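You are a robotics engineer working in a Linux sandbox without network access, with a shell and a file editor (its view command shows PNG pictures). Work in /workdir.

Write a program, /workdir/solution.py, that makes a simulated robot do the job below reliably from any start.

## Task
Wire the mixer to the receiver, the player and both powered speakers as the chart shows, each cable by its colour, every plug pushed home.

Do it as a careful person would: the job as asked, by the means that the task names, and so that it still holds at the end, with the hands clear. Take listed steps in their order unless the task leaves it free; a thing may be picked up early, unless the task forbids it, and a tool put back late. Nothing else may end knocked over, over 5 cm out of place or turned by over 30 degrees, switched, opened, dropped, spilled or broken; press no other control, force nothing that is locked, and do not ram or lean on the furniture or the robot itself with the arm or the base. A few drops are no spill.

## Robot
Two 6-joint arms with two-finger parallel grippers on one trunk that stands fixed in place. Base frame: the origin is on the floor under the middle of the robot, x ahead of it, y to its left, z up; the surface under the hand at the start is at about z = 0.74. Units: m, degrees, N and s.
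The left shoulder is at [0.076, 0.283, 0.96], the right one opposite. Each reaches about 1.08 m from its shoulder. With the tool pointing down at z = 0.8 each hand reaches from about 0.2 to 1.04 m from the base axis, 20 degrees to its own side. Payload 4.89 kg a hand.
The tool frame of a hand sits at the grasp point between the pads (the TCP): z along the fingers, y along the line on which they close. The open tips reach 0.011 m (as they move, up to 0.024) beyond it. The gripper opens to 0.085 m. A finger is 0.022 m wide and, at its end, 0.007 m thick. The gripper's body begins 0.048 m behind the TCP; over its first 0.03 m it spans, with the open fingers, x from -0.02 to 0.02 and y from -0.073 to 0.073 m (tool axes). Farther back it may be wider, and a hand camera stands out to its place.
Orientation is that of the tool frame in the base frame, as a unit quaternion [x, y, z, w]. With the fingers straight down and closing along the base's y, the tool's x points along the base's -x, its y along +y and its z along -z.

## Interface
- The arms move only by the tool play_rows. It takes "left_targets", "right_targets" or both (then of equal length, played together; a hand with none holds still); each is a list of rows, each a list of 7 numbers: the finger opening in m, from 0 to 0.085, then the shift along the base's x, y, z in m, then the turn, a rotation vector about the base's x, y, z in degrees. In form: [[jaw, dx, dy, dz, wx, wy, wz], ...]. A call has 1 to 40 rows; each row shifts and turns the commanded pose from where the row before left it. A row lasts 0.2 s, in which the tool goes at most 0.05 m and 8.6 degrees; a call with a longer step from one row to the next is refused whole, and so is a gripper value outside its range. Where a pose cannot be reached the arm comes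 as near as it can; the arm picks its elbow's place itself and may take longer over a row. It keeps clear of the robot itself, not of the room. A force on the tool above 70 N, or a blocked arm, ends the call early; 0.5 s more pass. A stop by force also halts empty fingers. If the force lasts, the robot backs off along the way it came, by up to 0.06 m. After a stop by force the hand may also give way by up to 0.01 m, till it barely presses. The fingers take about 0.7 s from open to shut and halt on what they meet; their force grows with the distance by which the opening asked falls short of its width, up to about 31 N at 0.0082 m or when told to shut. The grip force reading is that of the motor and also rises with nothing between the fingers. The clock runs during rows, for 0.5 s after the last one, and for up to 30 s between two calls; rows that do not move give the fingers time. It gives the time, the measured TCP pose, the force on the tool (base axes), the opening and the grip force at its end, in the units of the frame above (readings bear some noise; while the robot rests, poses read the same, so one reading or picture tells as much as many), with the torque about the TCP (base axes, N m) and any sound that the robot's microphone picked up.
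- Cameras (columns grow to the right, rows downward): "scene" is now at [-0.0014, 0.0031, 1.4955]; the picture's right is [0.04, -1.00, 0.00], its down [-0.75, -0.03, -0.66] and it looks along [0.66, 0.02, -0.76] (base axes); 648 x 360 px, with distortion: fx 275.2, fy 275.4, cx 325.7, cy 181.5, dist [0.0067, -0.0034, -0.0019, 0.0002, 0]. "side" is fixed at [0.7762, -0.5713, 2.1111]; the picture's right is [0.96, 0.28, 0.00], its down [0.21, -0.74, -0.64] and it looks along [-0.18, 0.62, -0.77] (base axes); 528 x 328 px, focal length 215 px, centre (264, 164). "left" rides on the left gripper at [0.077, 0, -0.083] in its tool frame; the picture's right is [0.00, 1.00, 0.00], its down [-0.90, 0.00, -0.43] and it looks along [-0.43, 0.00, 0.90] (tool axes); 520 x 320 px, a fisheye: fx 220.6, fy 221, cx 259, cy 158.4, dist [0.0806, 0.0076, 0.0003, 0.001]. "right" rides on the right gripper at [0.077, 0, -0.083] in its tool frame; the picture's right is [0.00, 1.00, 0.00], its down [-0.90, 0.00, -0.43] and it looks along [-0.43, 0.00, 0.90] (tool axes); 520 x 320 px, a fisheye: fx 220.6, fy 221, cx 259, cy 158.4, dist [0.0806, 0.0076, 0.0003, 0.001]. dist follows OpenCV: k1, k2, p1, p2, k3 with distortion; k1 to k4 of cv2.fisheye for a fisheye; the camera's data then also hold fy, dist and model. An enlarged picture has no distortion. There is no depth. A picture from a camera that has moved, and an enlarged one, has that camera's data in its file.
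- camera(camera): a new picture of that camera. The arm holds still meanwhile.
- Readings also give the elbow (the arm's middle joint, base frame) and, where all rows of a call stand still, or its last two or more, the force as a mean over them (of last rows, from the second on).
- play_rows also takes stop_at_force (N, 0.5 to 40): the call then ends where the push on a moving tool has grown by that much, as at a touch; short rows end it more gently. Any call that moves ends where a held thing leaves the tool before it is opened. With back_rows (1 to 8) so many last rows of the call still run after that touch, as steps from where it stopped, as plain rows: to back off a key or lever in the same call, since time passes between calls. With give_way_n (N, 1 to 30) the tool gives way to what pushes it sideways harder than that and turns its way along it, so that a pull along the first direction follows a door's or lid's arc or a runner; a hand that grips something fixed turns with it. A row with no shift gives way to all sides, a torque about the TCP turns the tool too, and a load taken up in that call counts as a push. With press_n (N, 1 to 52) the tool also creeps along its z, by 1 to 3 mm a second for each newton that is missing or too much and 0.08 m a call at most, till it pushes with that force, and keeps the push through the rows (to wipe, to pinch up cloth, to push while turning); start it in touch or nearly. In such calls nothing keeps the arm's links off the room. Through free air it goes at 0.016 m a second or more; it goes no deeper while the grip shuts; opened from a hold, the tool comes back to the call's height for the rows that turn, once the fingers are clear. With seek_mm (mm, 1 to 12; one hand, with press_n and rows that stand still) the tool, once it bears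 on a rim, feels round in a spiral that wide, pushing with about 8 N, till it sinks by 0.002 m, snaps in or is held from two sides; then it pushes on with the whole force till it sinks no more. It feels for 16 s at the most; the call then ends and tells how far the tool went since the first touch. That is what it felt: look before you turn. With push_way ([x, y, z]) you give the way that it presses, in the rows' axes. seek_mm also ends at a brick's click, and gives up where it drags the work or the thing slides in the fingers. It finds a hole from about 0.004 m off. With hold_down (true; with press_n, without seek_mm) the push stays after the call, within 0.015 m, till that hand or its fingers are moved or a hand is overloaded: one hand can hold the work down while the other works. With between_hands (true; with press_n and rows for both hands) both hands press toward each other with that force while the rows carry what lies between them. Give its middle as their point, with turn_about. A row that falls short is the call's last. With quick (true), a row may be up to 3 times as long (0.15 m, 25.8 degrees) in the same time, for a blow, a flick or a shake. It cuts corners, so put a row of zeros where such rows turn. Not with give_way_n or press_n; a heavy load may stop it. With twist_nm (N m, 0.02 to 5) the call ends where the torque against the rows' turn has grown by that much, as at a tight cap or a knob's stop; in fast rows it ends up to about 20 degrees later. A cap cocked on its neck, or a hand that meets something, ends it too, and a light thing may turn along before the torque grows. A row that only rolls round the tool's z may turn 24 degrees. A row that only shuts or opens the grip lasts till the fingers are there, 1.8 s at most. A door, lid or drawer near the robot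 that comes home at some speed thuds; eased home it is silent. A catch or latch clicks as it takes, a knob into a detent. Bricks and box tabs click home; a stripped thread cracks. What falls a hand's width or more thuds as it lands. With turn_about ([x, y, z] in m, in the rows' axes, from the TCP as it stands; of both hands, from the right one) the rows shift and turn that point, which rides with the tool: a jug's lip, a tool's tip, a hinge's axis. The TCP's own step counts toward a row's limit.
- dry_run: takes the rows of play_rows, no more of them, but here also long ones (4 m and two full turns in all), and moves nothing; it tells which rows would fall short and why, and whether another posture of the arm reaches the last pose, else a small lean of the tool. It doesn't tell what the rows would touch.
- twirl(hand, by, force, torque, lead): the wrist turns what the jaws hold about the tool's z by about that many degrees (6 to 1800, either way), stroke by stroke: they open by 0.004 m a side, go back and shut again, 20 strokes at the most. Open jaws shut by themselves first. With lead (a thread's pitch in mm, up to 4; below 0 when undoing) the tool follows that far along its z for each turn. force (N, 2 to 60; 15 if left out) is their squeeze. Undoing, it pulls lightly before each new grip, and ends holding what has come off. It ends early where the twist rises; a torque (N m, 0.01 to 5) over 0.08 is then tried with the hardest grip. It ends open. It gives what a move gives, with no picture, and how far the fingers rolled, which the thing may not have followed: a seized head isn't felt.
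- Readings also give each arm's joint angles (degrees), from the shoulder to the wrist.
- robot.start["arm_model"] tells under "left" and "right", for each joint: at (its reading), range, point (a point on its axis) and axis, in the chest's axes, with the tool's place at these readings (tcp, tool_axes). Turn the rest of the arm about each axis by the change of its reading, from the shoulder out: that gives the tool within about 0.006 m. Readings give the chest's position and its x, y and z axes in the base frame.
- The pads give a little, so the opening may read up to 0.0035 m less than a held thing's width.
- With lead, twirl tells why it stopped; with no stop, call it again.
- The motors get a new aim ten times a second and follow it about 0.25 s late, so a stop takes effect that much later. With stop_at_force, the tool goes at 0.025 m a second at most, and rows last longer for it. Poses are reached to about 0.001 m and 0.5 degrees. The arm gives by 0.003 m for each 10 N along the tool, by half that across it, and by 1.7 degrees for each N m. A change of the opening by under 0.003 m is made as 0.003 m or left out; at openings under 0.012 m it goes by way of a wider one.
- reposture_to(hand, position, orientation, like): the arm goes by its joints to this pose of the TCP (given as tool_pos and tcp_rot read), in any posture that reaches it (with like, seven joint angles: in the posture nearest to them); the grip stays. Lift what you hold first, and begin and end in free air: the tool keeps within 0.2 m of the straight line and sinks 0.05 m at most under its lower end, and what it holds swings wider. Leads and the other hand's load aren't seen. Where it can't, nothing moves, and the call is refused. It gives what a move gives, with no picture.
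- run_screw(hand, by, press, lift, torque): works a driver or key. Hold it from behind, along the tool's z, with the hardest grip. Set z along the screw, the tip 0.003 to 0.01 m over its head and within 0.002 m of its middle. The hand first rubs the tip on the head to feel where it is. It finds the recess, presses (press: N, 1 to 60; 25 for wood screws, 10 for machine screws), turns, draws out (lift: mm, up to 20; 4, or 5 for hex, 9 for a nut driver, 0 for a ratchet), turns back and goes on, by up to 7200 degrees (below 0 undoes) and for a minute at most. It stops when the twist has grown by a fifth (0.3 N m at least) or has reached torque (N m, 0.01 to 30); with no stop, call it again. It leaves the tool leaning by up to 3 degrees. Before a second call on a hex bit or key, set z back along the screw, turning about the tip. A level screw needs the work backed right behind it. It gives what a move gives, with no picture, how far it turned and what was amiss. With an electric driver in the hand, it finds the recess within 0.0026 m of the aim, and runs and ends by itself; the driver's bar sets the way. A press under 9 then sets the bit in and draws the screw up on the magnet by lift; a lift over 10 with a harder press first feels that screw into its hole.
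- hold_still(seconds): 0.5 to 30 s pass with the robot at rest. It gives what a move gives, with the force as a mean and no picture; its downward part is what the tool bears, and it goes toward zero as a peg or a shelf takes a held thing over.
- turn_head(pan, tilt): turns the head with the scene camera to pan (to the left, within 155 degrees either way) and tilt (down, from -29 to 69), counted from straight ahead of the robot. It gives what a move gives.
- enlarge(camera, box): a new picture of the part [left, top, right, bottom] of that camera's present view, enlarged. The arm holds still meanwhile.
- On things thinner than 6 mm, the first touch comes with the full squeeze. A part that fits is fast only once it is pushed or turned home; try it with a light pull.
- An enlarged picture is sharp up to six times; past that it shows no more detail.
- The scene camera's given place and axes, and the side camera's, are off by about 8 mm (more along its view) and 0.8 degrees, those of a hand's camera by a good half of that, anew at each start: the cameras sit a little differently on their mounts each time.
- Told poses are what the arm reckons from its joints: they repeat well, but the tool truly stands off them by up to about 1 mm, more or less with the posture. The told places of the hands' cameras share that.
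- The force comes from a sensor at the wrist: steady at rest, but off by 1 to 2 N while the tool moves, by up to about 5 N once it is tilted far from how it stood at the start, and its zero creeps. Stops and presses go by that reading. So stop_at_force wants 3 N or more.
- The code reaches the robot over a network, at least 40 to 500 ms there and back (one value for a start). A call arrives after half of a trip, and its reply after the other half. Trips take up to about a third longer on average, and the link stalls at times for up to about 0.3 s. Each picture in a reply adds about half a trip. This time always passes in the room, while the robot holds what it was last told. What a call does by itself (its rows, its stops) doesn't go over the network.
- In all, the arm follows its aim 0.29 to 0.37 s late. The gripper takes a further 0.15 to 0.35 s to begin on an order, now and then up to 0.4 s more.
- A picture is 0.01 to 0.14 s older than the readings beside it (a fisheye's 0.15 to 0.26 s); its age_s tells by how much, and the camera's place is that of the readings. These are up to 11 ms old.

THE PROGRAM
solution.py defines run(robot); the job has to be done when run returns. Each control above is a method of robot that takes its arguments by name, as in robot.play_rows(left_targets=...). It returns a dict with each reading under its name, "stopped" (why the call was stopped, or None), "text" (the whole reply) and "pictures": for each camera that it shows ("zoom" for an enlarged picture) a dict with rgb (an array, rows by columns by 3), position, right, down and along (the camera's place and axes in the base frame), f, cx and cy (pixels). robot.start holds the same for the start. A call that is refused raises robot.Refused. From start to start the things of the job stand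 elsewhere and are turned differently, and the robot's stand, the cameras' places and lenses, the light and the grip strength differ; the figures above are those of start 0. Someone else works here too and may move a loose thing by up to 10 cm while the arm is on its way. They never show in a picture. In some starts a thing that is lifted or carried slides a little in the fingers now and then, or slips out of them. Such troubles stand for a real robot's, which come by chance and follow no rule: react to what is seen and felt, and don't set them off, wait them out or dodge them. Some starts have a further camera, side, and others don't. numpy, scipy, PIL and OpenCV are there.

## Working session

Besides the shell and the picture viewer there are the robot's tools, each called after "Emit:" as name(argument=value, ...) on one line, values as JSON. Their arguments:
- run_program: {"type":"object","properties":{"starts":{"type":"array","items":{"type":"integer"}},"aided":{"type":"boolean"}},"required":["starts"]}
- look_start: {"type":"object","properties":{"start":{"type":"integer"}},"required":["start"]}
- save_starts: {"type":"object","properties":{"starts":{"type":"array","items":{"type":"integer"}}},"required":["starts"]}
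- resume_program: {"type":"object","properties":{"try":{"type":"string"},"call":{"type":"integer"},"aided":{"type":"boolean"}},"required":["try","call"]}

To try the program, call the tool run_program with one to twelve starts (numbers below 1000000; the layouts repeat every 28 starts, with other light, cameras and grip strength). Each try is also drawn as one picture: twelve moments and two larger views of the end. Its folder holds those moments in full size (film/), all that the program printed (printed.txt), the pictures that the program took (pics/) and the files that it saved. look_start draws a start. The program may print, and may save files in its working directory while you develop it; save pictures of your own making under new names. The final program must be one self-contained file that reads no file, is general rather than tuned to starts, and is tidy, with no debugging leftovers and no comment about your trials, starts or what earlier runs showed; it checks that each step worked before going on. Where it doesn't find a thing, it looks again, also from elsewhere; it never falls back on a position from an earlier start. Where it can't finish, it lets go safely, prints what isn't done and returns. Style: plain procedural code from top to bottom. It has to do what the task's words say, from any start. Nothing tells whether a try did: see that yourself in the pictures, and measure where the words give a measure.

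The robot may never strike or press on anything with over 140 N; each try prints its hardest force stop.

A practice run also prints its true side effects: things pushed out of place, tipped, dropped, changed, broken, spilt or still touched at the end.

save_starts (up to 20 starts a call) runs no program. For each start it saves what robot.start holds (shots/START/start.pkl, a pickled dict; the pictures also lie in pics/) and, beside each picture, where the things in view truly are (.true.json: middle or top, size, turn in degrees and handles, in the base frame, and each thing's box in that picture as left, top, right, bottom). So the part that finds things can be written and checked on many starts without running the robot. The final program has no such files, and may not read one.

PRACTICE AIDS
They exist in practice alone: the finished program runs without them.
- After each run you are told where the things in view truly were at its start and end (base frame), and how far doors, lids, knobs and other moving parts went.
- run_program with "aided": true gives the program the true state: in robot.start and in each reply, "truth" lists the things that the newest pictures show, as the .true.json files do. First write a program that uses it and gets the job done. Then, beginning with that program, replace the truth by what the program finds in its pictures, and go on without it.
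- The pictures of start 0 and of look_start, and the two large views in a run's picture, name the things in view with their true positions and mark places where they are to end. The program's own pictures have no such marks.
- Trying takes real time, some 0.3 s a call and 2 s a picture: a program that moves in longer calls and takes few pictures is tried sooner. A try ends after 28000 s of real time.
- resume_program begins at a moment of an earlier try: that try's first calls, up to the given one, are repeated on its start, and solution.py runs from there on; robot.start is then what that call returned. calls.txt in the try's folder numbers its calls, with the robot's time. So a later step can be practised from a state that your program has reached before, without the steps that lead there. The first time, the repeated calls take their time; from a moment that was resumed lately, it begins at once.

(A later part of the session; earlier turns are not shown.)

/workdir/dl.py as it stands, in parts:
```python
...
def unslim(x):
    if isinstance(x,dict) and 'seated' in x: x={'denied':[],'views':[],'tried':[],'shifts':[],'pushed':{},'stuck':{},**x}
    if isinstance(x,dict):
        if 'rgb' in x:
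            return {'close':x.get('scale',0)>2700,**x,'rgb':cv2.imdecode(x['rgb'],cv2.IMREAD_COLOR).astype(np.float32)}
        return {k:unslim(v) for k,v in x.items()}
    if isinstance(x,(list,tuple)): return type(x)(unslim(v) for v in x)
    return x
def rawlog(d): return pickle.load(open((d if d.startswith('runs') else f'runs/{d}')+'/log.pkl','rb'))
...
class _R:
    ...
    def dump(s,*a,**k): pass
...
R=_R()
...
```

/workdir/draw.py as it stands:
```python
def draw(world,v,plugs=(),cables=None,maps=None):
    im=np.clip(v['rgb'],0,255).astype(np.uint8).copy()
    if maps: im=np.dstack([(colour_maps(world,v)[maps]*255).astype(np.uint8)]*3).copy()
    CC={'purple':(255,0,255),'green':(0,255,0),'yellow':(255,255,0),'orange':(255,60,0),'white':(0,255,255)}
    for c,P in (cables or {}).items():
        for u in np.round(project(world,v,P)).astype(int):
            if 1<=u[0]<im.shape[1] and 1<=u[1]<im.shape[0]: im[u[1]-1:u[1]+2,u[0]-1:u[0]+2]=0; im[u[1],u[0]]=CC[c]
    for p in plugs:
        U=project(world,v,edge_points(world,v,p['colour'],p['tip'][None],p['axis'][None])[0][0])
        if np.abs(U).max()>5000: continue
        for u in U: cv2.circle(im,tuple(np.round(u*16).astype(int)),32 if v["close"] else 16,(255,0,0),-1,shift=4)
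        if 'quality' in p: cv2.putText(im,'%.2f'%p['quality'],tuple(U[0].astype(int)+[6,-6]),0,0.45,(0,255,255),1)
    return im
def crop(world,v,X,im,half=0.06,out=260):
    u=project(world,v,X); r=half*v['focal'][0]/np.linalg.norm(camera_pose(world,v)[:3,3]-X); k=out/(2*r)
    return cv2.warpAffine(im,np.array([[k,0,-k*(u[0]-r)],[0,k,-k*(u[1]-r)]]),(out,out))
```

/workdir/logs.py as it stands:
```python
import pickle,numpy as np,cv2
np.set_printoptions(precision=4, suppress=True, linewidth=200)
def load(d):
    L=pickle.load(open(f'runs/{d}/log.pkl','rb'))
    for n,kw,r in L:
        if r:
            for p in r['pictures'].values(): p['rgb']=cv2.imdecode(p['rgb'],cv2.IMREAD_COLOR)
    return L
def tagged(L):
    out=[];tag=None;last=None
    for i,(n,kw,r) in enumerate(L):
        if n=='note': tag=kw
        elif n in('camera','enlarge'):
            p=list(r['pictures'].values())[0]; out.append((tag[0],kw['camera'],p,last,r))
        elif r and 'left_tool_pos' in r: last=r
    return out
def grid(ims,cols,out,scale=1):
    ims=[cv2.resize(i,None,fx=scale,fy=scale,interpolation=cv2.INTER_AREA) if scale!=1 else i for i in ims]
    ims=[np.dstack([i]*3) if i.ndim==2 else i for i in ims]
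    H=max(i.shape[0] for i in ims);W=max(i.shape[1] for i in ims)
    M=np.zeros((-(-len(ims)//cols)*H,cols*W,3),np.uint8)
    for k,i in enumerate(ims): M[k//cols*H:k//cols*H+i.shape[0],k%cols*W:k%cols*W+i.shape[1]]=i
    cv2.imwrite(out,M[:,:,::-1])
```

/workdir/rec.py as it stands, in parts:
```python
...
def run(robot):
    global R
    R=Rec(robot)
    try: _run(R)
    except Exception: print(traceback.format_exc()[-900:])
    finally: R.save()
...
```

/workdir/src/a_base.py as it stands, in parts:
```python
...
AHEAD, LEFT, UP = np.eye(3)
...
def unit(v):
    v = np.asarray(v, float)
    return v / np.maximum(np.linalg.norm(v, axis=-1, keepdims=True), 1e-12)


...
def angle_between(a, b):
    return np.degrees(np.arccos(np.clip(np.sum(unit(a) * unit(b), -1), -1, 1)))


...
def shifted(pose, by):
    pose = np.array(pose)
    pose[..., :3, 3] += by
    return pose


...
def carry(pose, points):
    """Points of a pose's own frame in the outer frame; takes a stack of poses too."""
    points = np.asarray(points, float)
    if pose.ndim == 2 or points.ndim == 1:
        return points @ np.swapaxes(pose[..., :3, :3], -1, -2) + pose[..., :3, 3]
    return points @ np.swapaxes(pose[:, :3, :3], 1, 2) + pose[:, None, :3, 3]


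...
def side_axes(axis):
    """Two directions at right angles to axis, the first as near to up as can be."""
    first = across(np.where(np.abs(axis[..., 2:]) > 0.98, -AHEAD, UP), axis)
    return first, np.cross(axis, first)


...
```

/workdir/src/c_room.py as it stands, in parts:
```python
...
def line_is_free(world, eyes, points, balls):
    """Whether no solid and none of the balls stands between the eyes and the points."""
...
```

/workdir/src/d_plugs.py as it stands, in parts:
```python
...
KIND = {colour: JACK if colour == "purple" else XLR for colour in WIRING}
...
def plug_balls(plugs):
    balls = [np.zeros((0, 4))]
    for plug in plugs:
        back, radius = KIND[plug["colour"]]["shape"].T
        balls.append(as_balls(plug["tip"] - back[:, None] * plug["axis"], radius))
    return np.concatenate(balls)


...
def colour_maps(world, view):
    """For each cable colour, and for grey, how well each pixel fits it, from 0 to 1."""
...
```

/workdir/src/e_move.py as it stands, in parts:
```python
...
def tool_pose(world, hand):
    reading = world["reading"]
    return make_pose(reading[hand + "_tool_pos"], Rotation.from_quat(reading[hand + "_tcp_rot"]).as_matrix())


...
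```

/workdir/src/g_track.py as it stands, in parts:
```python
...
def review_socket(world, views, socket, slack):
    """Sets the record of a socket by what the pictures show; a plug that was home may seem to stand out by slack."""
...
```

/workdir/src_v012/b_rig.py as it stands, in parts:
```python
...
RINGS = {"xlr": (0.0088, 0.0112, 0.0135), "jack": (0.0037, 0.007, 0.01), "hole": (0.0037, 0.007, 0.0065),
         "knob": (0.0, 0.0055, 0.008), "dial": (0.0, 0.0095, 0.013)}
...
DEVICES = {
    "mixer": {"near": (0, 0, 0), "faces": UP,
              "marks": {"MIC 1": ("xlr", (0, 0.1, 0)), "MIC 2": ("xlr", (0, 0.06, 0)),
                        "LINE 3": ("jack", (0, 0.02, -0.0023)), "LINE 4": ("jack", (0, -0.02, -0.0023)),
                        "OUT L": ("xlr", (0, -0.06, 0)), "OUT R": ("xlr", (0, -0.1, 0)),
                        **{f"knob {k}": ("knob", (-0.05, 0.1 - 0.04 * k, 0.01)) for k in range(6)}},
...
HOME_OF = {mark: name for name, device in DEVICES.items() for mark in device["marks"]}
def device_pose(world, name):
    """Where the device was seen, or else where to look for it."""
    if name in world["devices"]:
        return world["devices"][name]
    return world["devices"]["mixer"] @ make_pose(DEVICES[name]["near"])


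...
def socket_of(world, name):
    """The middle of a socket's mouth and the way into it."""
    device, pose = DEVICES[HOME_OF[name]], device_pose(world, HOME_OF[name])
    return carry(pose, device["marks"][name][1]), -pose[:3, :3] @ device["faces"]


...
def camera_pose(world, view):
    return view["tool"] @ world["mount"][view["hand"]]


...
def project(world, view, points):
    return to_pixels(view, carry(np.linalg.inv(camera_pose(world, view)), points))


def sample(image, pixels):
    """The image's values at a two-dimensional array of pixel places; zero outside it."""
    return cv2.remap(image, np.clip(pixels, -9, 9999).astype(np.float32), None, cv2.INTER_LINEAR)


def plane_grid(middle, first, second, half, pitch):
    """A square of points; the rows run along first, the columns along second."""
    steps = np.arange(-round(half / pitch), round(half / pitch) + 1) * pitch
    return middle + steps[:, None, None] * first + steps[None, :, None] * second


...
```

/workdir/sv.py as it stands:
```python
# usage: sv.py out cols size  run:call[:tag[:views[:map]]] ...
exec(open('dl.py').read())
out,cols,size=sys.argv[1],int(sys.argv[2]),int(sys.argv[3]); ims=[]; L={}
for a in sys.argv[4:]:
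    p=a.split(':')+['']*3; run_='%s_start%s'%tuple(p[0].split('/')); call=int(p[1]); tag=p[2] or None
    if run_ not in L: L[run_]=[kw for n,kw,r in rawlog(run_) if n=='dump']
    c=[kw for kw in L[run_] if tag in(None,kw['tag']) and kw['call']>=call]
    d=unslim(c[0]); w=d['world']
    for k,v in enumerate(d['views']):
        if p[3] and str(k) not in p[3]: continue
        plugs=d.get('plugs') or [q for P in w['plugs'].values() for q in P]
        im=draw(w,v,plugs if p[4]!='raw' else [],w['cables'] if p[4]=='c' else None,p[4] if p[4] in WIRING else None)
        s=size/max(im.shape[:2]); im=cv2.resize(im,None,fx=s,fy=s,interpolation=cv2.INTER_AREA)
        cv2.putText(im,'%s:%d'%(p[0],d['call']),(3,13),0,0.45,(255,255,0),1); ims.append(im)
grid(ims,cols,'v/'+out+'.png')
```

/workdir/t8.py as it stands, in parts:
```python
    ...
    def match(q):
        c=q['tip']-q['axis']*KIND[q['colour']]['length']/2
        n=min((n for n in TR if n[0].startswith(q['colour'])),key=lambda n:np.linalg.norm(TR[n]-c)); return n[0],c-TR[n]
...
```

```bash
cd /workdir; cp -r src src_v013; cat > tr2.py <<'EOF'
# only the eventful steps
import sys,subprocess,re
for a in sys.argv[1:]:
    out=subprocess.run(['python3','tr.py',a],capture_output=True,text=True).stdout.strip().split('\n')
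    print(out[0][:110],len(out)-1,'steps')
    for l in out[1:]:
        m=re.match(r'(\d+ \w+ \w+ \S+ .*?\] \[.*?\]) ?(.*)',l); rest=m.group(2)
        x=re.sub(r'laid \[.*?\] \[.*?\] True|\bsnap\b|\bs\b|f:[mfN]|chk\.3[4-9]|touch@\d+|h\.\d+/\.\d+:[0-6]°','',rest).strip()
        if x or rest.count('touch')>1 or len(re.findall(r'\bs\b',rest))>3: print('  ',l[:420])
EOF
python3 tr2.py 013/21 013/22 013/23 013/25 013/26 013/27 013/31 013/32 013/34 013/41 013/45 013/46
```

```text
== 013_start21 1444s All ten plugs are home. s s  13 steps
   162 GO green OUTB L 7.5 56 [-.071 .225 -.04] [-.8 -.6 .] pushed 22 [-9.3 1.3 3.2] snap s 
   186 DRAG green MIC2 L 24.5 60 [.328 .178 -.035] [.9 .4 .1] touch@193 touch@195 touch@197 touch@199 touch@201 touch@203 touch@205 touch@207 touch@209 touch@211 laid [.177 .188 .012] [.94 .33 .08] True s 
   337 GO white leftINPUT L 4.2 46 [.015 -.216 -.04] [1. .1 .] h.4/.42:7° snap s f:f 
   389 GO orange rightINPUT R 5.6 46 [.174 -.206 -.038] [.9 .4 .1] h.47:0° snap review OUT B .61 5.0
== 013_start22 1630s All ten plugs are home. s s  14 steps
   147 GO green OUTB L 7.2 56 [-.068 .218 -.04] [-.7 -.7 .] nr bring failed 3.8 True snap s 
   223 GO yellow MIC1 L 5.1 46 [.066 .221 -.04] [-.1 -1. .] snap s s s NO PLAN s s s 
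   289 GO yellow OUTA L 5.2 56 [.011 .217 -.049] [. . -1.] nr bring failed 3.6 True nr bring failed 5.6 True bring failed inf True laid [.083 .325 -.032] [.5 .87 .] True s 
   309 GO yellow OUTA L 5.1 66 [.076 .322 -.04] [.7 .7 .] nr bring failed 1.2 True snap s f:m 
== 013_start23 1598s All ten plugs are home. s s  15 steps
   118 GO green OUTB L 5.8 66 [-.077 .236 -.04] [-1. -.1 .] touch@125 touch@127 snap s 
   166 GO green MIC2 L 6.5 56 [.107 .236 -.037] [.3 .9 .1] touch@171 thud LEFT-TOOL@175 bring failed 1.1 False bring failed 1.2 False bring failed 1.3 False laid [.096 .221 .139] [.23 .97 .03] False s 
   337 GO white leftINPUT L 8.8 56 [-.087 -.191 -.04] [-.9 -.3 .] h.47:1° snap s f:N f:f 
   411 GO orange rightINPUT R 8.7 46 [.214 -.152 -.035] [.6 .7 .2] h.44/.27:4° pushed 22 [-15.1 7.9 4.] h.36/.38:6° snap
== 013_start25 1593s All ten plugs are home. s s  15 steps
   118 GO green OUTB L 10.6 66 [.131 .102 -.04] [-.3 -1. .] touch@126 snap thud s 
   192 GO yellow MIC1 L 5.4 46 [.059 .164 -.04] [. -1. .] pushed 22 [1.7 1.1 5.] rocked [1. 1.7 .5] h.37/.57:8° snap s s s 
   240 DRAG yellow OUTA L 13.0 60 [.011 .141 -.098] [. -.1 -1.] laid [.127 .209 -.047] [.07 -. -1.] True thud s 
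   260 GO yellow OUTA L 6.6 56 [.109 .227 -.049] [-. -. -1.] nr bring failed 5.1 True nr bring failed 13.0 True bring failed inf True laid [-.071 .318 -.033] [-.76 .65 -.01] True s 
   280 GO yellow OUTA L 5.6 66 [-.072 .315 -.04] [-.9 .5 .] nr bring failed 2.3 True snap s f:m 
   361 GO orange rightINPUT R 5.4 46 [.163 -.143 -.04] [.5 .9 .] h.47:0° snap s 
   383 GO orange OUTR R 9.8 46 [.122 -.121 -.037] [.6 .8 .1] h.46/.31:10° pushed 22 [.7 .3 1.3] rocked [.2 .7 -.8] h.34/.28:6° pushed 26 [-.2 -.5 15.1] pushed 30 [-.1 1. 14.1] laid [-.076 -.25 -.034] [-.94 -.34 .] True s 
== 013_start26 1984s All ten plugs are home. s  18 steps
   170 GO green OUTB+MIC2 L 4.8 56 [-.039 .252 -.043] [-.9 -.5 -.1] nr h.46:1° f:f h.46:0° snap s s 
   210 DRAG green MIC2 L 24.0 60 [.332 .133 -.04] [1. .1 .1] touch@217 touch@219 nr touch@221 touch@223 touch@225 touch@227 touch@229 touch@231 touch@233 laid [.27 .141 -.001] [.99 .01 .13] True s 
   272 GO yellow MIC1 L 6.1 36 [.08 .161 -.04] [-. -1. .] snap s s s NO PLAN s 
   325 GO yellow OUTA L 4.2 56 [.027 .153 -.049] [-. . -1.] nr bring failed 2.6 True nr bring failed 5.2 True bring failed inf True laid [-.054 .328 -.032] [-.17 .98 .] True s 
   345 GO yellow OUTA L 6.4 66 [-.055 .313 -.04] [.3 1. .] pushed 22 [-4.1 .9 3.1] snap s f:N f:N 
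   401 GO white OUTL R 6.3 46 [-.048 -.27 -.038] [.2 1. -.] pushed 22 [-1.8 .9 13.2] snap s 
   483 GO orange rightINPUT R 5.8 46 [.081 -.209 -.04] [-.1 1. .] pushed 22 [-14.8 -.8 -1.1] h.45:0° pushed 26 [-1.4 -1.1 -1.7] snap s 
   516 GO orange OUTR R 8.0 36 [.069 -.266 -.04] [.4 .9 .] snap review left INPUT .67 2.1 review OUT B .58 2.9
== 013_start27 1747s All ten plugs are home. s  16 steps
   125 GO purple LINEOUT L 3.4 46 [-.084 .261 -.043] [-.7 .7 -.1] pushed 22 [-8.7 .2 -1.6] snap s f:f 
   251 GO yellow MIC1 L 5.4 46 [.092 .225 -.04] [.3 -.9 .] snap s s s NO PLAN s s s 
   319 GO yellow OUTA L 7.2 56 [.042 .188 -.049] [. . -1.] nr bring failed 5.7 True nr bring failed 17.4 True bring failed inf True laid [-.072 .318 -.033] [-.77 .64 -.01] True s 
   339 GO yellow OUTA L 5.3 66 [-.063 .321 -.04] [-.8 .6 .] nr bring failed 2.0 True h.42/.45:7° snap s f:m 
== 013_start31 1193s All ten plugs are home. s s  11 steps
   173 GO yellow MIC1 L 6.5 46 [.076 .158 -.04] [-. -1. .] pushed 22 [3.1 1. 5.6] rocked [2. .8 1.8] h.37/.37:10° snap s 
   203 GO yellow OUTA L 7.8 66 [.011 .159 -.042] [-1. .2 -.1] nr bring failed 2.5 True snap s f:f 
   230 GO white OUTL R 10.2 46 [-.079 -.164 -.04] [-.1 1. .] REACH@242 pushed 22 [1.7 -1.6 14.3] REACH@248 pushed 26 [1.4 -2.2 1.1] snap s 
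   265 GO white leftINPUT L 7.4 56 [-.051 -.191 -.041] [-.9 -.5 -.1] h.47:1° snap s f:f 
== 013_start32 1603s All ten plugs are home. s  16 steps
   154 GO green OUTB L 9.4 56 [.14 .116 -.04] [. -1. .] snap thud s 
   181 GO green MIC2 L 3.4 56 [.138 .129 -.041] [.9 .5 -.2] h.54/.28:11° pushed 22 [.8 -.5 5.] rocked [1.1 -.9 -8.3] h.22/.25:0° pushed 26 [9.5 2.7 -10.1] rocked [12.1 1.2 -12.7] h.21/.25:12° pushed 30 [-8.4 1.6 -16.3] rocked [-7.5 2.5 -16.3] laid [-.064 .186 -.037] [-.5 -.87 .01] True s 
   225 GO green MIC2 L 4.6 66 [-.05 .225 -.04] [-.9 -.4 .] h.49/.33:5° push: no room [.005] [-.] push: no room [.004] [-.001] laid [.105 .237 -.037] [.17 .98 .] True s 
   304 GO yellow OUTA L 7.5 66 [.003 .181 -.042] [-.9 .3 -.1] nr bring failed 2.8 True snap s f:m 
   331 GO white OUTL R 6.9 46 [-.027 -.165 -.042] [.6 .8 -.1] h.43/.53:9° snap s 
   361 GO white leftINPUT L 6.0 56 [-.048 -.25 -.042] [-1. -.1 -.1] push: no room [.006] [-.009] push: no room [.007] [-.004] laid [.114 .186 -.038] [.5 -.87 .] True s 
   392 GO white leftINPUT L 4.0 46 [.116 .197 -.04] [.5 -.8 .] pushed 22 [-13.2 .7 -10.6] pushed 26 [-12. -3. 2.3] snap s f:f 
   431 GO orange rightINPUT R 5.5 46 [.132 -.226 -.04] [.7 .8 .] pushed 22 [-2.6 -2.4 -2.6] snap s 
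   457 GO orange OUTR R 8.7 36 [.047 -.186 -.038] [.4 .9 .1] pushed 22 [-4.2 7.8 12.3] pushed 26 [1.8 -. .2] snap review LINE 3 .25 -1.6
== 013_start34 1756s All ten plugs are home. s  16 steps
   58 DRAG white R 10.7 60 [.127 -.085 -.04] [-.2 1. .] touch@60 pick: not reached s 
   123 GO purple LINEOUT L 6.3 56 [-.07 .256 -.042] [-.8 .6 .] touch@128 thud h.42/.46:5° snap s f:f 
   208 GO yellow OUTA+MIC1 L 3.5 56 [.097 .1 -.041] [.7 -.2 -.6] h.56:0° f:N h.56:0° f:N laid [.068 .28 -.033] [.94 .34 .] True s f:m 
   368 GO orange rightINPUT R 3.4 46 [.181 -.156 -.04] [.7 .7 .] pushed 22 [3. -1.1 -1.8] rocked [6.9 1.3 1.1] LEFT-TOOL@383 laid [.189 -.325 .057] [1. -. .] False review right INPUT .06 -.7 s s s s s 
   464 GO orange rightINPUT R 3.8 46 [.1 -.363 -.04] [.9 -.5 .] pushed 22 [-8.9 -2. .1] snap REACH@491 REACH@492
== 013_start41 2407s All ten plugs are home. s s  22 steps
   131 GO green OUTB L 5.1 56 [-.078 .236 -.041] [-1. -.2 -.1] nr bring failed 2.9 True nr bring failed 7.1 True snap s s 
   163 DRAG green MIC2 L 22.8 60 [.292 .132 -.038] [1. -.1 .1] touch@168 touch@170 touch@172 touch@174 touch@176 touch@178 touch@180 touch@182 touch@184 touch@186 laid [.253 .139 -.019] [.94 -.34 .07] True s 
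   276 GO yellow OUTA L 7.2 66 [.003 .189 -.043] [-.9 .4 -.1] nr bring failed 2.3 True snap s f:f 
   306 GO white OUTL R 7.2 46 [-.093 -.184 -.04] [-.1 1. .] h.3/.3:6° pushed 22 [5.3 3.1 12.5] h.27/.25:7° pushed 26 [8.4 .6 5.5] rocked [10.7 1.3 1.7] h.25/.26:37° LEFT-TOOL@334 pushed 30 [1.2 1. 10.9] laid [.001 -.059 -.004] [-.02 . -1.] False review OUT B .59 3.8 review OUT L .04 8.9 
   345 GO green OUTB R 7.9 66 [.156 -.003 .011] [1. . -.] chk.35 pop pushed 22 [-10. -1.6 -8.5] h.34/.42:20° snap s s f:m 
   412 GO white OUTL R 7.3 56 [-.066 -.269 -.043] [-.9 -.3 -.2] chk.37 h.44/.46:6° pushed 22 [1.7 -.8 8.1] rocked [2.7 -.3 -2.] push: no room [-.007] [-.002] bring failed inf True bring failed inf True bring failed inf True touch@432 touch@434 touch@436 touch@438 touch@440 touch@442 touch@444 touch@446 touch@448 touch@450 laid [-.017 -.185 .02] [-.25 -.59 -.76] True touch@452 touch@455 s f:m 
   472 DRAG white OUTL R 14.1 60 [-.034 -.142 -.043] [-.6 -.2 -.8] touch@478 laid [-.07 -.287 -.042] [-.5 -.41 -.76] True thud s s f:m 
   559 GO white OUTL R 10.5 66 [-.081 -.3 -.035] [-1. . .1] touch@565 pick: not held .0 s f:f 
   607 GO orange rightINPUT R 5.1 46 [.143 -.118 -.038] [.6 .8 .1] h.43:0° pushed 22 [-7.7 . -1.7] rocked [-3.3 2.1 .1] h.42:0° push: no room [-.005] [.009] bring failed inf True bring failed inf True bring failed inf True laid [.122 -.222 -.037] [.76 .64 .] True s 
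   635 GO orange rightINPUT L 4.2 56 [.129 -.23 -.04] [1. .3 .] snap REACH@662 REACH@663 review OUT L .01 10.1 s s f:f 
   693 GO white OUTL R 10.8 56 [-.094 -.303 -.04] [-1. -. .] h.49/.32:7° snap s 
   718 GO white leftINPUT L 7.7 56 [-.085 -.257 -.043] [-.9 .4 -.2] h.38:0° snap
== 013_start45 1677s All ten plugs are home. s  14 steps
   132 GO purple LINEOUT L 9.3 56 [-.133 .166 -.047] [-1. .2 -.1] nr nr nr nr snap s f:f 
   158 GO green OUTB L 7.5 56 [.089 .084 -.04] [-.2 -1. .] nr bring failed 4.8 True nr bring failed 5.3 True h.29/.35:1° snap s 
   283 GO yellow OUTA L 5.8 56 [.03 .146 -.049] [-. . -1.] pushed 22 [-5.5 1.4 5.4] snap s f:m 
   313 GO white OUTL R 6.0 46 [-.071 -.213 -.04] [-.2 1. .] pushed 22 [7.4 -6.9 13.1] snap s 
   406 GO orange rightINPUT L 6.8 66 [.151 -.24 -.036] [1. . .1] REACH@407 REACH@408 REACH@409 REACH@410 REACH@419 REACH@420 REACH@421 REACH@422 h.44/.43:5° snap
== 013_start46 2316s Not done: white cable to OUT L s s  14 steps
   74 ASIDE purple LINEOUT L 8.2 114 [-.038 .175 -.043] [-.9 .5 -.1] chk.33 pick: not there s 
   241 GO yellow OUTA L 5.9 66 [-.008 .201 -.042] [-.9 .4 -.1] nr bring failed 2.5 True snap s f:f 
   269 GO white OUTL R 10.2 56 [-.089 -.217 -.04] [.3 1. .] push: no room [.005] [-.005] snap s 
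   323 GO orange OUTR+rightINPUT R 5.8 46 [.184 -.136 -.04] [.5 .8 .] h.48:0° f:f h.48:0° snap s 
   358 GO orange rightINPUT L 5.5 56 [.235 -.171 -.04] [1. .2 .] push: no room [.005] [-.005] push: no room [.005] [-.004] laid [.127 -.241 -.038] [1. . -.] True s 
   391 GO orange rightINPUT L 4.1 56 [.128 -.243 -.04] [1. -. .] snap REACH@416 review OUT L .08 10.9 s s s s s s s s NOT FOUND white s s s s s s REACH@541 s s s NOT FOUND white s s s s s s s s NOT FOUND white s s s s s s s s NOT FOUND white review OUT L .16 1.1 s s s s s s s s NOT FOUND white review OUT L .12 -.4
```

```bash
cd /workdir && cat > t33.py <<'EOF'
exec(open('dl.py').read()); np.set_printoptions(precision=4,suppress=True,linewidth=200)
for a in sys.argv[1:]:
    r_,nm,c0=a.split(':'); n=0; last=None; out=[]
    for name,kw,r in rawlog('%s_start%s'%tuple(r_.split('/'))):
        if name in('dump','start'): continue
        n+=1
        for t in r.get('truth') or []:
            if t.get('name','').startswith(nm) and n>=int(c0):
                p=np.array(t['middle'])
                if last is None or np.abs(p-last).max()>0.0007: out.append('%d%s'%(n,p)); last=p; T=t
    print(a,' '.join(out)[:1500])
print(T)
EOF
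python3 t33.py "013/21:green female:170" "013/26:green female:185" "013/41:green female:140"; grep -h "review OUT B" runs/013_start*/trace.txt | cut -d']' -f2 | tr '\n' ';'; python3 sv.py a 3 420 013/21:415:review:012 013/46:422:review:012
```

```text
 review OUT B 0.61 5.0; review OUT B 0.53 1.5; review OUT B 0.48 0.7; review OUT B 0.59 1.0; review OUT B 0.58 2.9; review OUT B 0.46 -0.1; review OUT B 0.56 0.3; review OUT B 0.56 -0.8; review OUT B 0.55 -0.3; review OUT B 0.48 -0.0; review OUT B 0.59 3.8; review OUT B 0.58 0.2; review OUT B 0.38 1.6; review OUT B 0.57 0.1; review OUT B 0.52 0.5; review OUT B 0.5 0.7; review OUT B 0.5 0.6;Traceback (most recent call last):
  File "/workdir/t33.py", line 9, in <module>
    p=np.array(t['middle'])
               ~^^^^^^^^^^
KeyError: 'middle'
```

View /workdir/v/a.png

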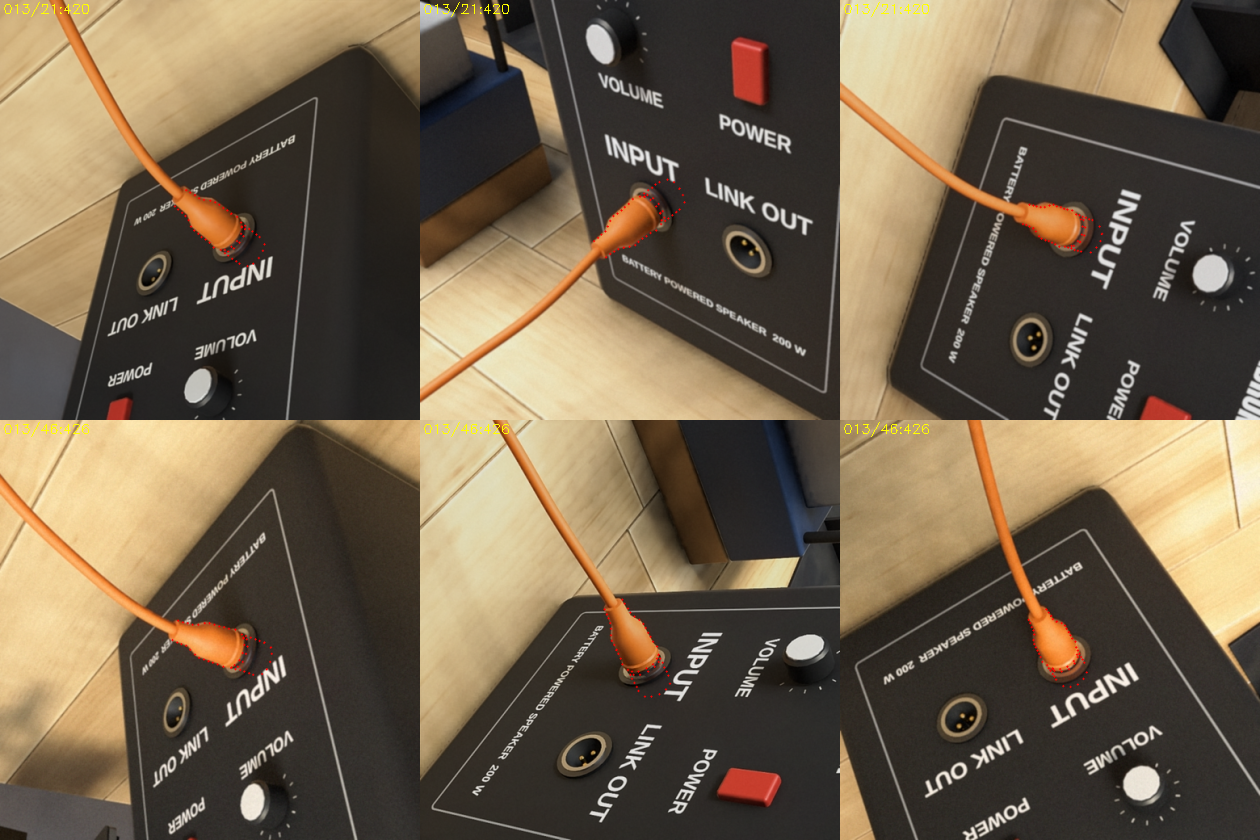

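```bash
cd /workdir && sed -i "s/p=np.array(t\['middle'\])/p=np.array([v for k,v in t.items() if k.startswith(('mid','pos','cent'))][0])/" t33.py; python3 t33.py "013/21:green female:170" "013/26:green female:185" "013/41:green female:140"; python3 sv.py a 3 420 013/21:413:review:012 013/46:418:review:012
```

```text
013/21:green female:170 170[ 0.732 -0.022  0.798] 172[ 0.731 -0.022  0.798] 173[ 0.742 -0.025  0.797] 174[ 0.751 -0.023  0.801] 175[ 0.761 -0.023  0.799] 176[ 0.761 -0.024  0.799] 177[ 0.76  -0.022  0.801] 193[ 0.76  -0.021  0.801] 194[ 0.76  -0.022  0.801] 195[ 0.76  -0.021  0.801] 196[ 0.76  -0.022  0.801] 197[ 0.76  -0.021  0.801] 198[ 0.76  -0.022  0.801] 199[ 0.759 -0.021  0.801] 200[ 0.759 -0.022  0.801] 201[ 0.759 -0.021  0.801] 202[ 0.759 -0.022  0.801] 203[ 0.759 -0.021  0.802] 204[ 0.758 -0.022  0.801] 205[ 0.758 -0.02   0.801] 206[ 0.758 -0.021  0.8  ] 207[ 0.758 -0.02   0.801] 208[ 0.758 -0.021  0.801] 209[ 0.757 -0.02   0.801] 210[ 0.757 -0.021  0.801] 211[ 0.757 -0.022  0.801] 233[ 0.757 -0.021  0.801]
013/26:green female:185 185[0.832 0.026 0.799] 189[0.843 0.025 0.798] 190[0.861 0.028 0.8  ] 192[0.861 0.028 0.799] 217[0.86  0.028 0.802] 218[0.86  0.028 0.798] 219[0.86  0.028 0.802] 220[0.86  0.028 0.798] 221[0.86  0.028 0.802] 222[0.86  0.028 0.798] 223[0.86  0.028 0.802] 224[0.86  0.028 0.798] 225[0.86  0.028 0.802] 226[0.86  0.028 0.798] 227[0.859 0.029 0.801] 228[0.859 0.029 0.8  ] 229[0.859 0.029 0.801] 231[0.859 0.029 0.802] 232[0.859 0.029 0.801] 233[0.859 0.029 0.798] 446[0.859 0.028 0.798]
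013/41:green female:140 140[0.73  0.076 0.796] 142[0.742 0.077 0.798] 143[0.761 0.077 0.798] 168[0.76  0.08  0.799] 169[0.76  0.078 0.799] 170[0.76  0.08  0.799] 171[0.76  0.078 0.799] 172[0.76  0.079 0.8  ] 173[0.76  0.078 0.8  ] 174[0.759 0.08  0.8  ] 175[0.759 0.079 0.8  ] 176[0.759 0.08  0.8  ] 177[0.759 0.078 0.8  ] 178[0.759 0.08  0.801] 179[0.759 0.078 0.801] 180[0.759 0.08  0.8  ] 181[0.758 0.079 0.8  ] 182[0.758 0.08  0.8  ] 183[0.758 0.079 0.8  ] 184[0.758 0.08  0.8  ] 185[0.758 0.079 0.8  ] 186[0.758 0.078 0.8  ] 187[0.758 0.077 0.8  ] 188[0.758 0.079 0.8  ] 288[0.758 0.078 0.8  ] 289[0.758 0.077 0.8  ] 321[0.758 0.076 0.8  ] 351[0.758 0.077 0.8  ] 352[0.732 0.077 0.8  ] 353[0.732 0.077 0.797] 358[0.742 0.075 0.798] 359[0.749 0.075 0.792] 360[0.729 0.075 0.793] 362[0.729 0.075 0.792] 363[0.729 0.075 0.793] 364[0.744 0.075 0.797] 365[0.761 0.076 0.798] 395[0.76  0.075 0.798]
{'name': 'green female plug', 'centre': [0.76, 0.075, 0.798], 'size': [0.019, 0.019, 0.052], 'yaw': -180.0, 'tilt': 92, 'foot_top_z': [0.788, 0.809]}
```

View /workdir/v/a.png

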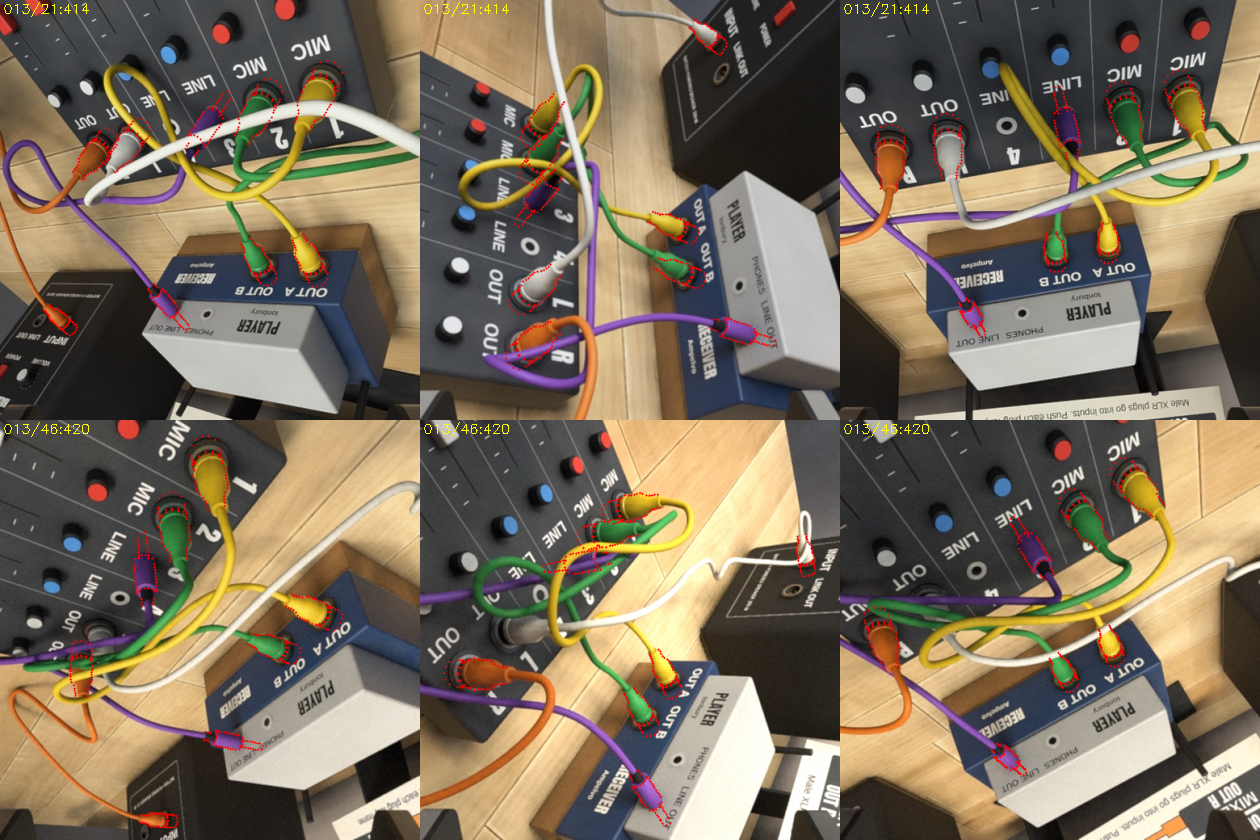

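```bash
cd /workdir && cat > t34.py <<'EOF'
exec(open('dl.py').read()); np.set_printoptions(precision=4,suppress=True,linewidth=200)
import glob,collections
# true home centres relative to the true rig origin
HOME={'MIC 1':('yellow male',(0.0275,.1,.8),2),'MIC 2':('green male',(.0275,.06,.8),2),'OUT L':('white female',(.0275,-.06,.8),2),'OUT R':('orange female',(.0275,-.1,.8),2),
'LINE 3':('purple',(.0273,.02,.791),2),'LINE OUT':('purple',(.17,-.083,.852),0),'OUT A':('yellow female',(.161,.0467,.7987),0),'OUT B':('green female',(.161,-.0033,.7987),0),'left INPUT':('white male',(.216,.325,.845),0),'right INPUT':('orange male',(.216,-.325,.845),0)}
def origin(w):
    m=w['devices']['mixer'][:3,3]; return np.array([round((m[0]-.0275)/.05)*.05,round((m[1]+.02)/.05)*.05-.02,0])
def outs(w,truth):
    o={}
    for s,(nm,p,ax) in HOME.items():
        for t in truth or []:
            if t['name'].startswith(nm) and 'plug' in t['name']:
                d=np.array(t['centre'])-origin(w)-p
                if np.abs(np.delete(d,ax)).max()<0.006 and abs(d[ax])<0.014: o[s]=round((d[2] if ax==2 else -d[0])*1000)
    return o
if __name__=='__main__':
  C=collections.Counter(); rel=collections.Counter(); fin=collections.Counter()
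  for d in sorted(glob.glob('runs/01[0-3]_start*')):
    n=0; w=None; cur={}; pend=None
    for name,kw,r in rawlog(d):
        if name=='dump': w=kw['world']; continue
        if name=='start' or w is None: n+=name!='start'; continue
        n+=1; o=outs(w,r.get('truth')); cur.update(o)
        if name=='play_rows' and 'press_n' in kw:
            h='left' if 'left_targets' in kw else 'right'; s=min(HOME,key=lambda s:np.linalg.norm(socket_of(w,s)[0]-0.02*socket_of(w,s)[1]-carry(tool_pose({'reading':r},h),[0,0,0.015])))
            snap='snap' in ' '.join(re.findall('heard:.*',r['text']))
            if s in o: C[snap,o[s]]+=1
  print(sorted(C.items()))
EOF
python3 t34.py; grep -h "heard" runs/013_start41/trace.txt | cut -d'!' -f2 | cut -c1-200 | sed 's/\[.*\]//' | sort | uniq -c
```

```text
[((False, -2), 1), ((False, 2), 6), ((False, 3), 4), ((False, 4), 13), ((False, 5), 17), ((False, 6), 9), ((False, 7), 1), ((False, 9), 2), ((False, 10), 6), ((False, 11), 5), ((False, 12), 3), ((False, 13), 2), ((False, 14), 2), ((True, 0), 335), ((True, 1), 18), ((True, 2), 1)]
      1  heard: pop
      1  heard: thud
      8  the left tool went since the first touch:  | heard: snap | stopped in row 3 (left hand): it sank and bears again, or is held from two sides
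      3  the right tool went since the first touch:  | heard: snap | stopped in row 3 (right hand): it sank and bears again, or is held from two sides
```

```bash
cd /workdir && cat > t35.py <<'EOF'
# collect review cases with true stand-out
from t34 import *
cases=[]
for d in sorted(glob.glob('runs/01[2-9]_start*')):
    w=None; cur={}; n=0
    for name,kw,r in rawlog(d):
        if name=='dump':
            w=kw['world']
            if kw['tag']=='review': cases.append((d,kw,outs(w,[t for k in cur.values() for t in k])))
            continue
        if name=='start': continue
        T=r.get('truth') or []
        for nm in {t['name'] for t in T}: cur[nm]=[t for t in T if t['name']==nm] if nm!='purple jack plug' or sum(t['name']==nm for t in T)==2 else cur.get(nm,[])
pickle.dump(cases,open('reviews.pkl','wb')); print(len(cases))
EOF
python3 t35.py; cat > t36.py <<'EOF'
exec(open('dl.py').read()); import collections; R.quiet=True
S=collections.defaultdict(list)
for d,kw,o in pickle.load(open('reviews.pkl','rb')):
    D=unslim(kw); w=D['world']; V=D['views']
    for s in w['pushed']:
        if s not in o: continue
        px=project(w,V[0],socket_of(w,s)[0]); eye=camera_pose(w,V[0]); c=np.mean([carry(camera_pose(w,v),[0,0,.36]) for v in V],0)
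        grp=lambda s:0 if s.startswith('left') else 2 if s.startswith('right') else 1
        best=min(w['pushed'],key=lambda s:np.mean([np.linalg.norm(project(w,v,socket_of(w,s)[0])-260) for v in V]))
        if grp(best)!=grp(s): continue
        review_socket({**w,'seated':dict(w['seated'])},V,s,0.006); S[s].append((R.last[3]-o[s],R.last[2],o[s]))
for s,v in S.items():
    v=np.array(v); print(s.ljust(11),'mean %.1f sd %.2f'%(np.median(v[:,0]),1.48*np.median(abs(v[:,0]-np.median(v[:,0])))),' '.join('%.1f%s'%(a+c,'' if c==0 else '(%d)'%c) for a,b,c in sorted(v.tolist(),key=lambda x:x[0]+x[2])),'minq',np.sort(v[:,1])[:2])
EOF
python3 t36.py
```

```text
69
left INPUT  mean 0.3 sd 0.89 -0.6 -0.5 -0.3 -0.1 -0.1 0.2 0.3 0.3 0.3(1) 0.4 0.6 0.6(1) 0.6 0.7 0.7 1.0 1.1 1.1 1.2(2) 1.4 2.1 minq [0.46 0.5 ]
LINE 3      mean -0.8 sd 0.89 -2.6 -1.9 -1.7 -1.7 -1.7 -1.6 -1.6 -1.6 -1.6 -1.1 -1.0 -0.8 -0.8 -0.8 -0.7 -0.7 -0.6 -0.5 -0.5 -0.4 -0.4 -0.2 -0.2 -0.1 -0.1 -0.1 0.1(1) 0.1 0.1 0.2 minq [0.25 0.32]
LINE OUT    mean -0.5 sd 0.89 -2.2 -1.9 -1.7 -1.6 -1.5 -1.2 -1.1 -1.1 -0.8 -0.7 -0.5 -0.5 -0.5 -0.4 -0.3 -0.3 -0.2 -0.1(1) -0.1 -0.1 0.0(1) 0.0 0.2 0.3 0.5 0.5 0.6 0.8(1) 1.4 minq [0.4  0.45]
OUT B       mean 0.2 sd 0.59 -1.0 -0.9 -0.8 -0.3 -0.3 -0.2 -0.2 -0.1 -0.1 0.0 0.0 0.1 0.1 0.2(1) 0.3 0.4 0.5 0.5 0.6 0.6 0.7 0.7 0.7 0.9(1) 1.0 1.5 1.6(1) 2.9(2) 3.8(3) 5.0(4) minq [0.38 0.44]
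MIC 2       mean 0.5 sd 0.89 -0.9 -0.7 -0.4 -0.4 -0.1 0.0 0.2(1) 0.2 0.2 0.3 0.3 0.4 0.6 0.9 0.9 0.9 1.0(1) 1.0 1.1 1.1 1.2 1.2 1.2 1.4(1) 1.4(1) 1.4 1.6 1.7 1.9 1.9 minq [0.4 0.4]
MIC 1       mean 0.2 sd 0.59 -1.7 -0.9 -0.8 -0.8 -0.7 -0.5 -0.2 -0.2 0.0 0.1 0.1 0.2 0.2 0.2 0.2 0.4 0.5 0.5 0.6 0.7 0.8 0.8 1.0(1) 1.1 1.1(1) 1.3(1) 1.3 2.1(1) 2.4(1) minq [0.37 0.41]
OUT A       mean 0.2 sd 0.44 -1.5 -1.0 -0.9 -0.7 -0.6 -0.2 -0.1 -0.1 0.0 0.0 0.0 0.0 0.2 0.2 0.2 0.2 0.2 0.3 0.3 0.4 0.5 0.5 0.5 0.6 0.6 0.6 0.8 1.3 1.6(1) minq [0.31 0.32]
OUT L       mean 0.7 sd 0.67 -0.5 -0.4(1) 0.0 0.3 0.3 0.3(1) 0.6 0.6 0.7 0.8(1) 0.8 1.0 1.0 1.1 1.1(1) 1.2 1.3 1.3(1) 1.3 1.4 1.7(1) 1.7 1.9(1) 10.9(1) minq [0.08 0.12]
OUT R       mean 0.1 sd 0.44 -1.0 -0.7 -0.7 -0.5 -0.3 -0.2 0.1 0.1 0.2 0.3 0.3 0.4 0.6 0.6 0.7(1) 0.9(1) 1.4(1) minq [0.34 0.39]
right INPUT mean -0.4 sd 0.59 -1.0 -1.0 -1.0 -0.7(7) -0.6 -0.6 -0.5 -0.5 -0.4 -0.4 -0.4 -0.2 0.0 0.1 0.4 0.4 1.1 minq [0.06 0.41]
```

```bash
cd /workdir && cat > t37.py <<'EOF'
exec(open('dl.py').read()); import collections; R.quiet=True
def aligned(world, view, name):
    """The view, shifted so that the device's round marks lie just where the picture shows them."""
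    pose, eye = device_pose(world, name), camera_pose(world, view)[:3, 3]
    first, second = side_axes(pose[:3, :3] @ DEVICES[name]["faces"])
    spokes = np.array([np.cos(k) * first + np.sin(k) * second for k in np.arange(32) * np.pi / 16])
    rims = np.concatenate([carry(pose, place) + RINGS[kind][1] * spokes for kind, place in DEVICES[name]["marks"].values() if kind!='knob' or KN])
    spokes = np.resize(spokes, rims.shape)
    shown = line_is_free(world, eye, rims + 0.004 * unit(eye - rims), plug_balls(world["seated"].values()))
    shifts = plane_grid(0, *side_axes(unit(pose[:3, 3] - eye)), 0.002, 0.0001).reshape(-1, 1, 3)
    bright = np.log(view["rgb"].mean(-1) + 20)
    inner, outer = (sample(bright, project(world, view, rims + by * spokes + shifts)) for by in (-G, G))
    score = np.clip(inner - outer, -0.5, CL) @ shown
    return {**view, "tool": shifted(view["tool"], -shifts[np.argsort(score)[-8:], 0].mean(0))}
grp=lambda s:0 if s.startswith('left') else 2 if s.startswith('right') else 1
def evaluate(f,full=False):
  S=collections.defaultdict(list)
  for d,kw,o in pickle.load(open('reviews.pkl','rb')):
    D=unslim(kw); w=D['world']; V=D['views']
    for v in V: colour_maps(w,v)
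    best=min(w['pushed'],key=lambda s:np.mean([np.linalg.norm(project(w,v,socket_of(w,s)[0])-260) for v in V])); A={}
    for s in w['pushed']:
        if s not in o or o[s]>6 or grp(best)!=grp(s): continue
        if HOME_OF[s] not in A: A[HOME_OF[s]]=[aligned(w,v,HOME_OF[s]) for v in V]
        out,q=f(w,A[HOME_OF[s]],s); S[s].append((out-o[s],q,o[s]))
  for s,v in S.items():
    v=np.array(v); z=v[v[:,2]==0,0]; print(s.ljust(11),'mean %.1f sd %.2f'%(np.median(z),1.48*np.median(abs(z-np.median(z)))),np.sort(z)[[0,1,-2,-1]].round(1),' '.join('%.1f(%d)'%(a+c,c) for a,b,c in sorted(v.tolist(),key=lambda x:x[0]+x[2]) if c),'minq',np.sort(v[:,1])[:2].round(2))
def f0(w,V,s):
    review_socket({**w,'seated':dict(w['seated'])},V,s,0.006); return R.last[3],R.last[2]
KN=False;G=0.0008;CL=1.0
if __name__=='__main__': evaluate(f0)
EOF
time python3 t37.py
```

```text
left INPUT  mean 0.4 sd 0.22 [0.  0.1 0.9 0.9] 0.7(1) 0.9(1) 2.2(2) minq [0.51 0.56]
LINE 3      mean -0.9 sd 0.44 [-2.2 -2.   0.1  0.1] -1.1(1) minq [0.26 0.34]
LINE OUT    mean -2.3 sd 0.30 [-2.9 -2.8 -1.8 -1. ] -2.4(1) -1.3(1) -0.9(1) minq [0.33 0.41]
OUT B       mean 0.2 sd 0.22 [-0.3 -0.1  0.4  1. ] 0.9(1) 1.1(1) 1.1(1) 2.5(2) 3.6(3) 4.4(4) minq [0.42 0.43]
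MIC 2       mean 0.8 sd 0.37 [-0.4 -0.3  1.3  1.4] 0.4(1) 0.9(1) 1.0(1) 1.1(1) minq [0.4 0.4]
MIC 1       mean 0.2 sd 0.22 [-0.4 -0.3  0.4  0.8] 0.2(1) 0.6(1) 1.1(1) 1.4(1) 2.7(1) minq [0.36 0.41]
OUT A       mean 0.1 sd 0.30 [-0.2 -0.2  0.7  0.9] 1.1(1) minq [0.32 0.33]
OUT L       mean 0.6 sd 0.30 [0.4 0.4 1.1 1.4] -1.0(1) -0.3(1) -0.2(1) 0.9(1) 1.6(1) 1.6(1) 1.6(1) 2.1(1) minq [0.12 0.13]
OUT R       mean -0.2 sd 0.22 [-0.4 -0.4  0.3  0.3] 0.4(1) 0.7(1) 1.0(1) minq [0.33 0.4 ]
right INPUT mean 0.0 sd 0.30 [-0.3 -0.2  0.3  0.4]  minq [0.43 0.46]
real	2m42.351s
user	2m40.101s
sys	0m0.753s
```

```bash
cd /workdir && cat > t38.py <<'EOF'
# held-plug measurement against truth, and the push that followed
from t34 import *
np.set_printoptions(precision=1)
cases=[]
for d in sorted(glob.glob('runs/01[2-9]_start*')):
    n=0; H=None; T={}
    for name,kw,r in rawlog(d):
        if name=='dump':
            if kw['tag']=='held':
                p=kw['plugs'][0]; L=KIND[p['colour']]['length']; c=p['tip']-L/2*p['axis']
                t=min([t for t in T.values() if t['name'].startswith(p['colour']) and 'plug' in t['name']],key=lambda t:np.linalg.norm(t['centre']-c),default=None)
                H=(kw,t)
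            continue
        if name=='start': continue
        n+=1
        for k,t in enumerate(r.get('truth') or []): T[t['name']+str(k*('purple' in t['name']))]=t
        if name=='play_rows' and 'seek_mm' in kw and H and H[1]:
            snap='snap' in ' '.join(re.findall('heard:.*',r['text'])); cases.append((d,H[0],H[1],snap)); H=None
pickle.dump(cases,open('helds.pkl','wb'))
E=[]
for d,kw,t,snap in cases:
    p=kw['plugs'][0]; w=kw['world']; c=p['tip']-KIND[p['colour']]['length']/2*p['axis']; e=(c-t['centre'])*1000
    s=min(HOME,key=lambda s:np.linalg.norm(socket_of(w,s)[0]-p['tip'])); way=socket_of(w,s)[1]; lat=np.linalg.norm(e-(e@way)*way)
    a=angle_between(p['axis'],UP); da=min(abs(a-t.get('tilt',0)),abs(180-a-t.get('tilt',0))); E.append((lat,da,snap))
    if lat>2.2 or da>4: print(d[5:].replace('_start','/'),kw['call'],s,'snap' if snap else 'MISS','q%.2f'%p['quality'],len(kw['views']),e,round(da))
E=np.array(E); good=(E[:,0]<=2.2)&(E[:,1]<=4); print(len(E),good.sum(),E[good,2].mean(),E[~good,2].mean())
EOF
python3 t38.py
```

```text
012/11 246 MIC 1 MISS q0.26 2 [ 8.2 -3.6  1. ] 24
012/11 253 MIC 1 MISS q0.30 2 [  9.9  -7.2 -16.8] 64
012/2 276 MIC 1 MISS q0.33 2 [-0.9  1.4 -0.2] 12
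012/20 263 left INPUT snap q0.48 2 [ 0.8 -2.2  1. ] 0
013/23 424 right INPUT MISS q0.27 2 [-1.4  3.   2.1] 2
013/25 396 OUT R MISS q0.31 2 [-3.8 -1.  -4.6] 6
013/25 403 OUT R MISS q0.28 2 [-4.9 -0.3  0.8] 2
013/25 409 OUT R MISS q0.33 2 [-4.2  0.5  0.2] 9
013/26 497 right INPUT MISS q0.32 2 [-1.4 -2.6 -2.1] 1
013/26 501 right INPUT MISS q0.45 1 [ 1.4 -2.5 -2.6] 2
013/32 193 MIC 2 MISS q0.28 2 [ 7.9 -5.7 -5.7] 2
013/32 200 MIC 2 MISS q0.25 2 [  7.6  -5.3 -21.4] 5
013/32 207 MIC 2 MISS q0.25 2 [  7.5  -5.2 -29.6] 11
013/32 416 left INPUT snap q0.51 2 [ 0.2 -2.3  2. ] 0
013/41 319 OUT L MISS q0.30 2 [ 2.5  0.4 -0.7] 2
013/41 332 OUT L MISS q0.26 2 [-5.4  0.7  1.1] 5
013/41 728 left INPUT snap q0.38 1 [-0.6 -1.2  0.9] 5
256 239 0.7866108786610879 0.17647058823529413
```

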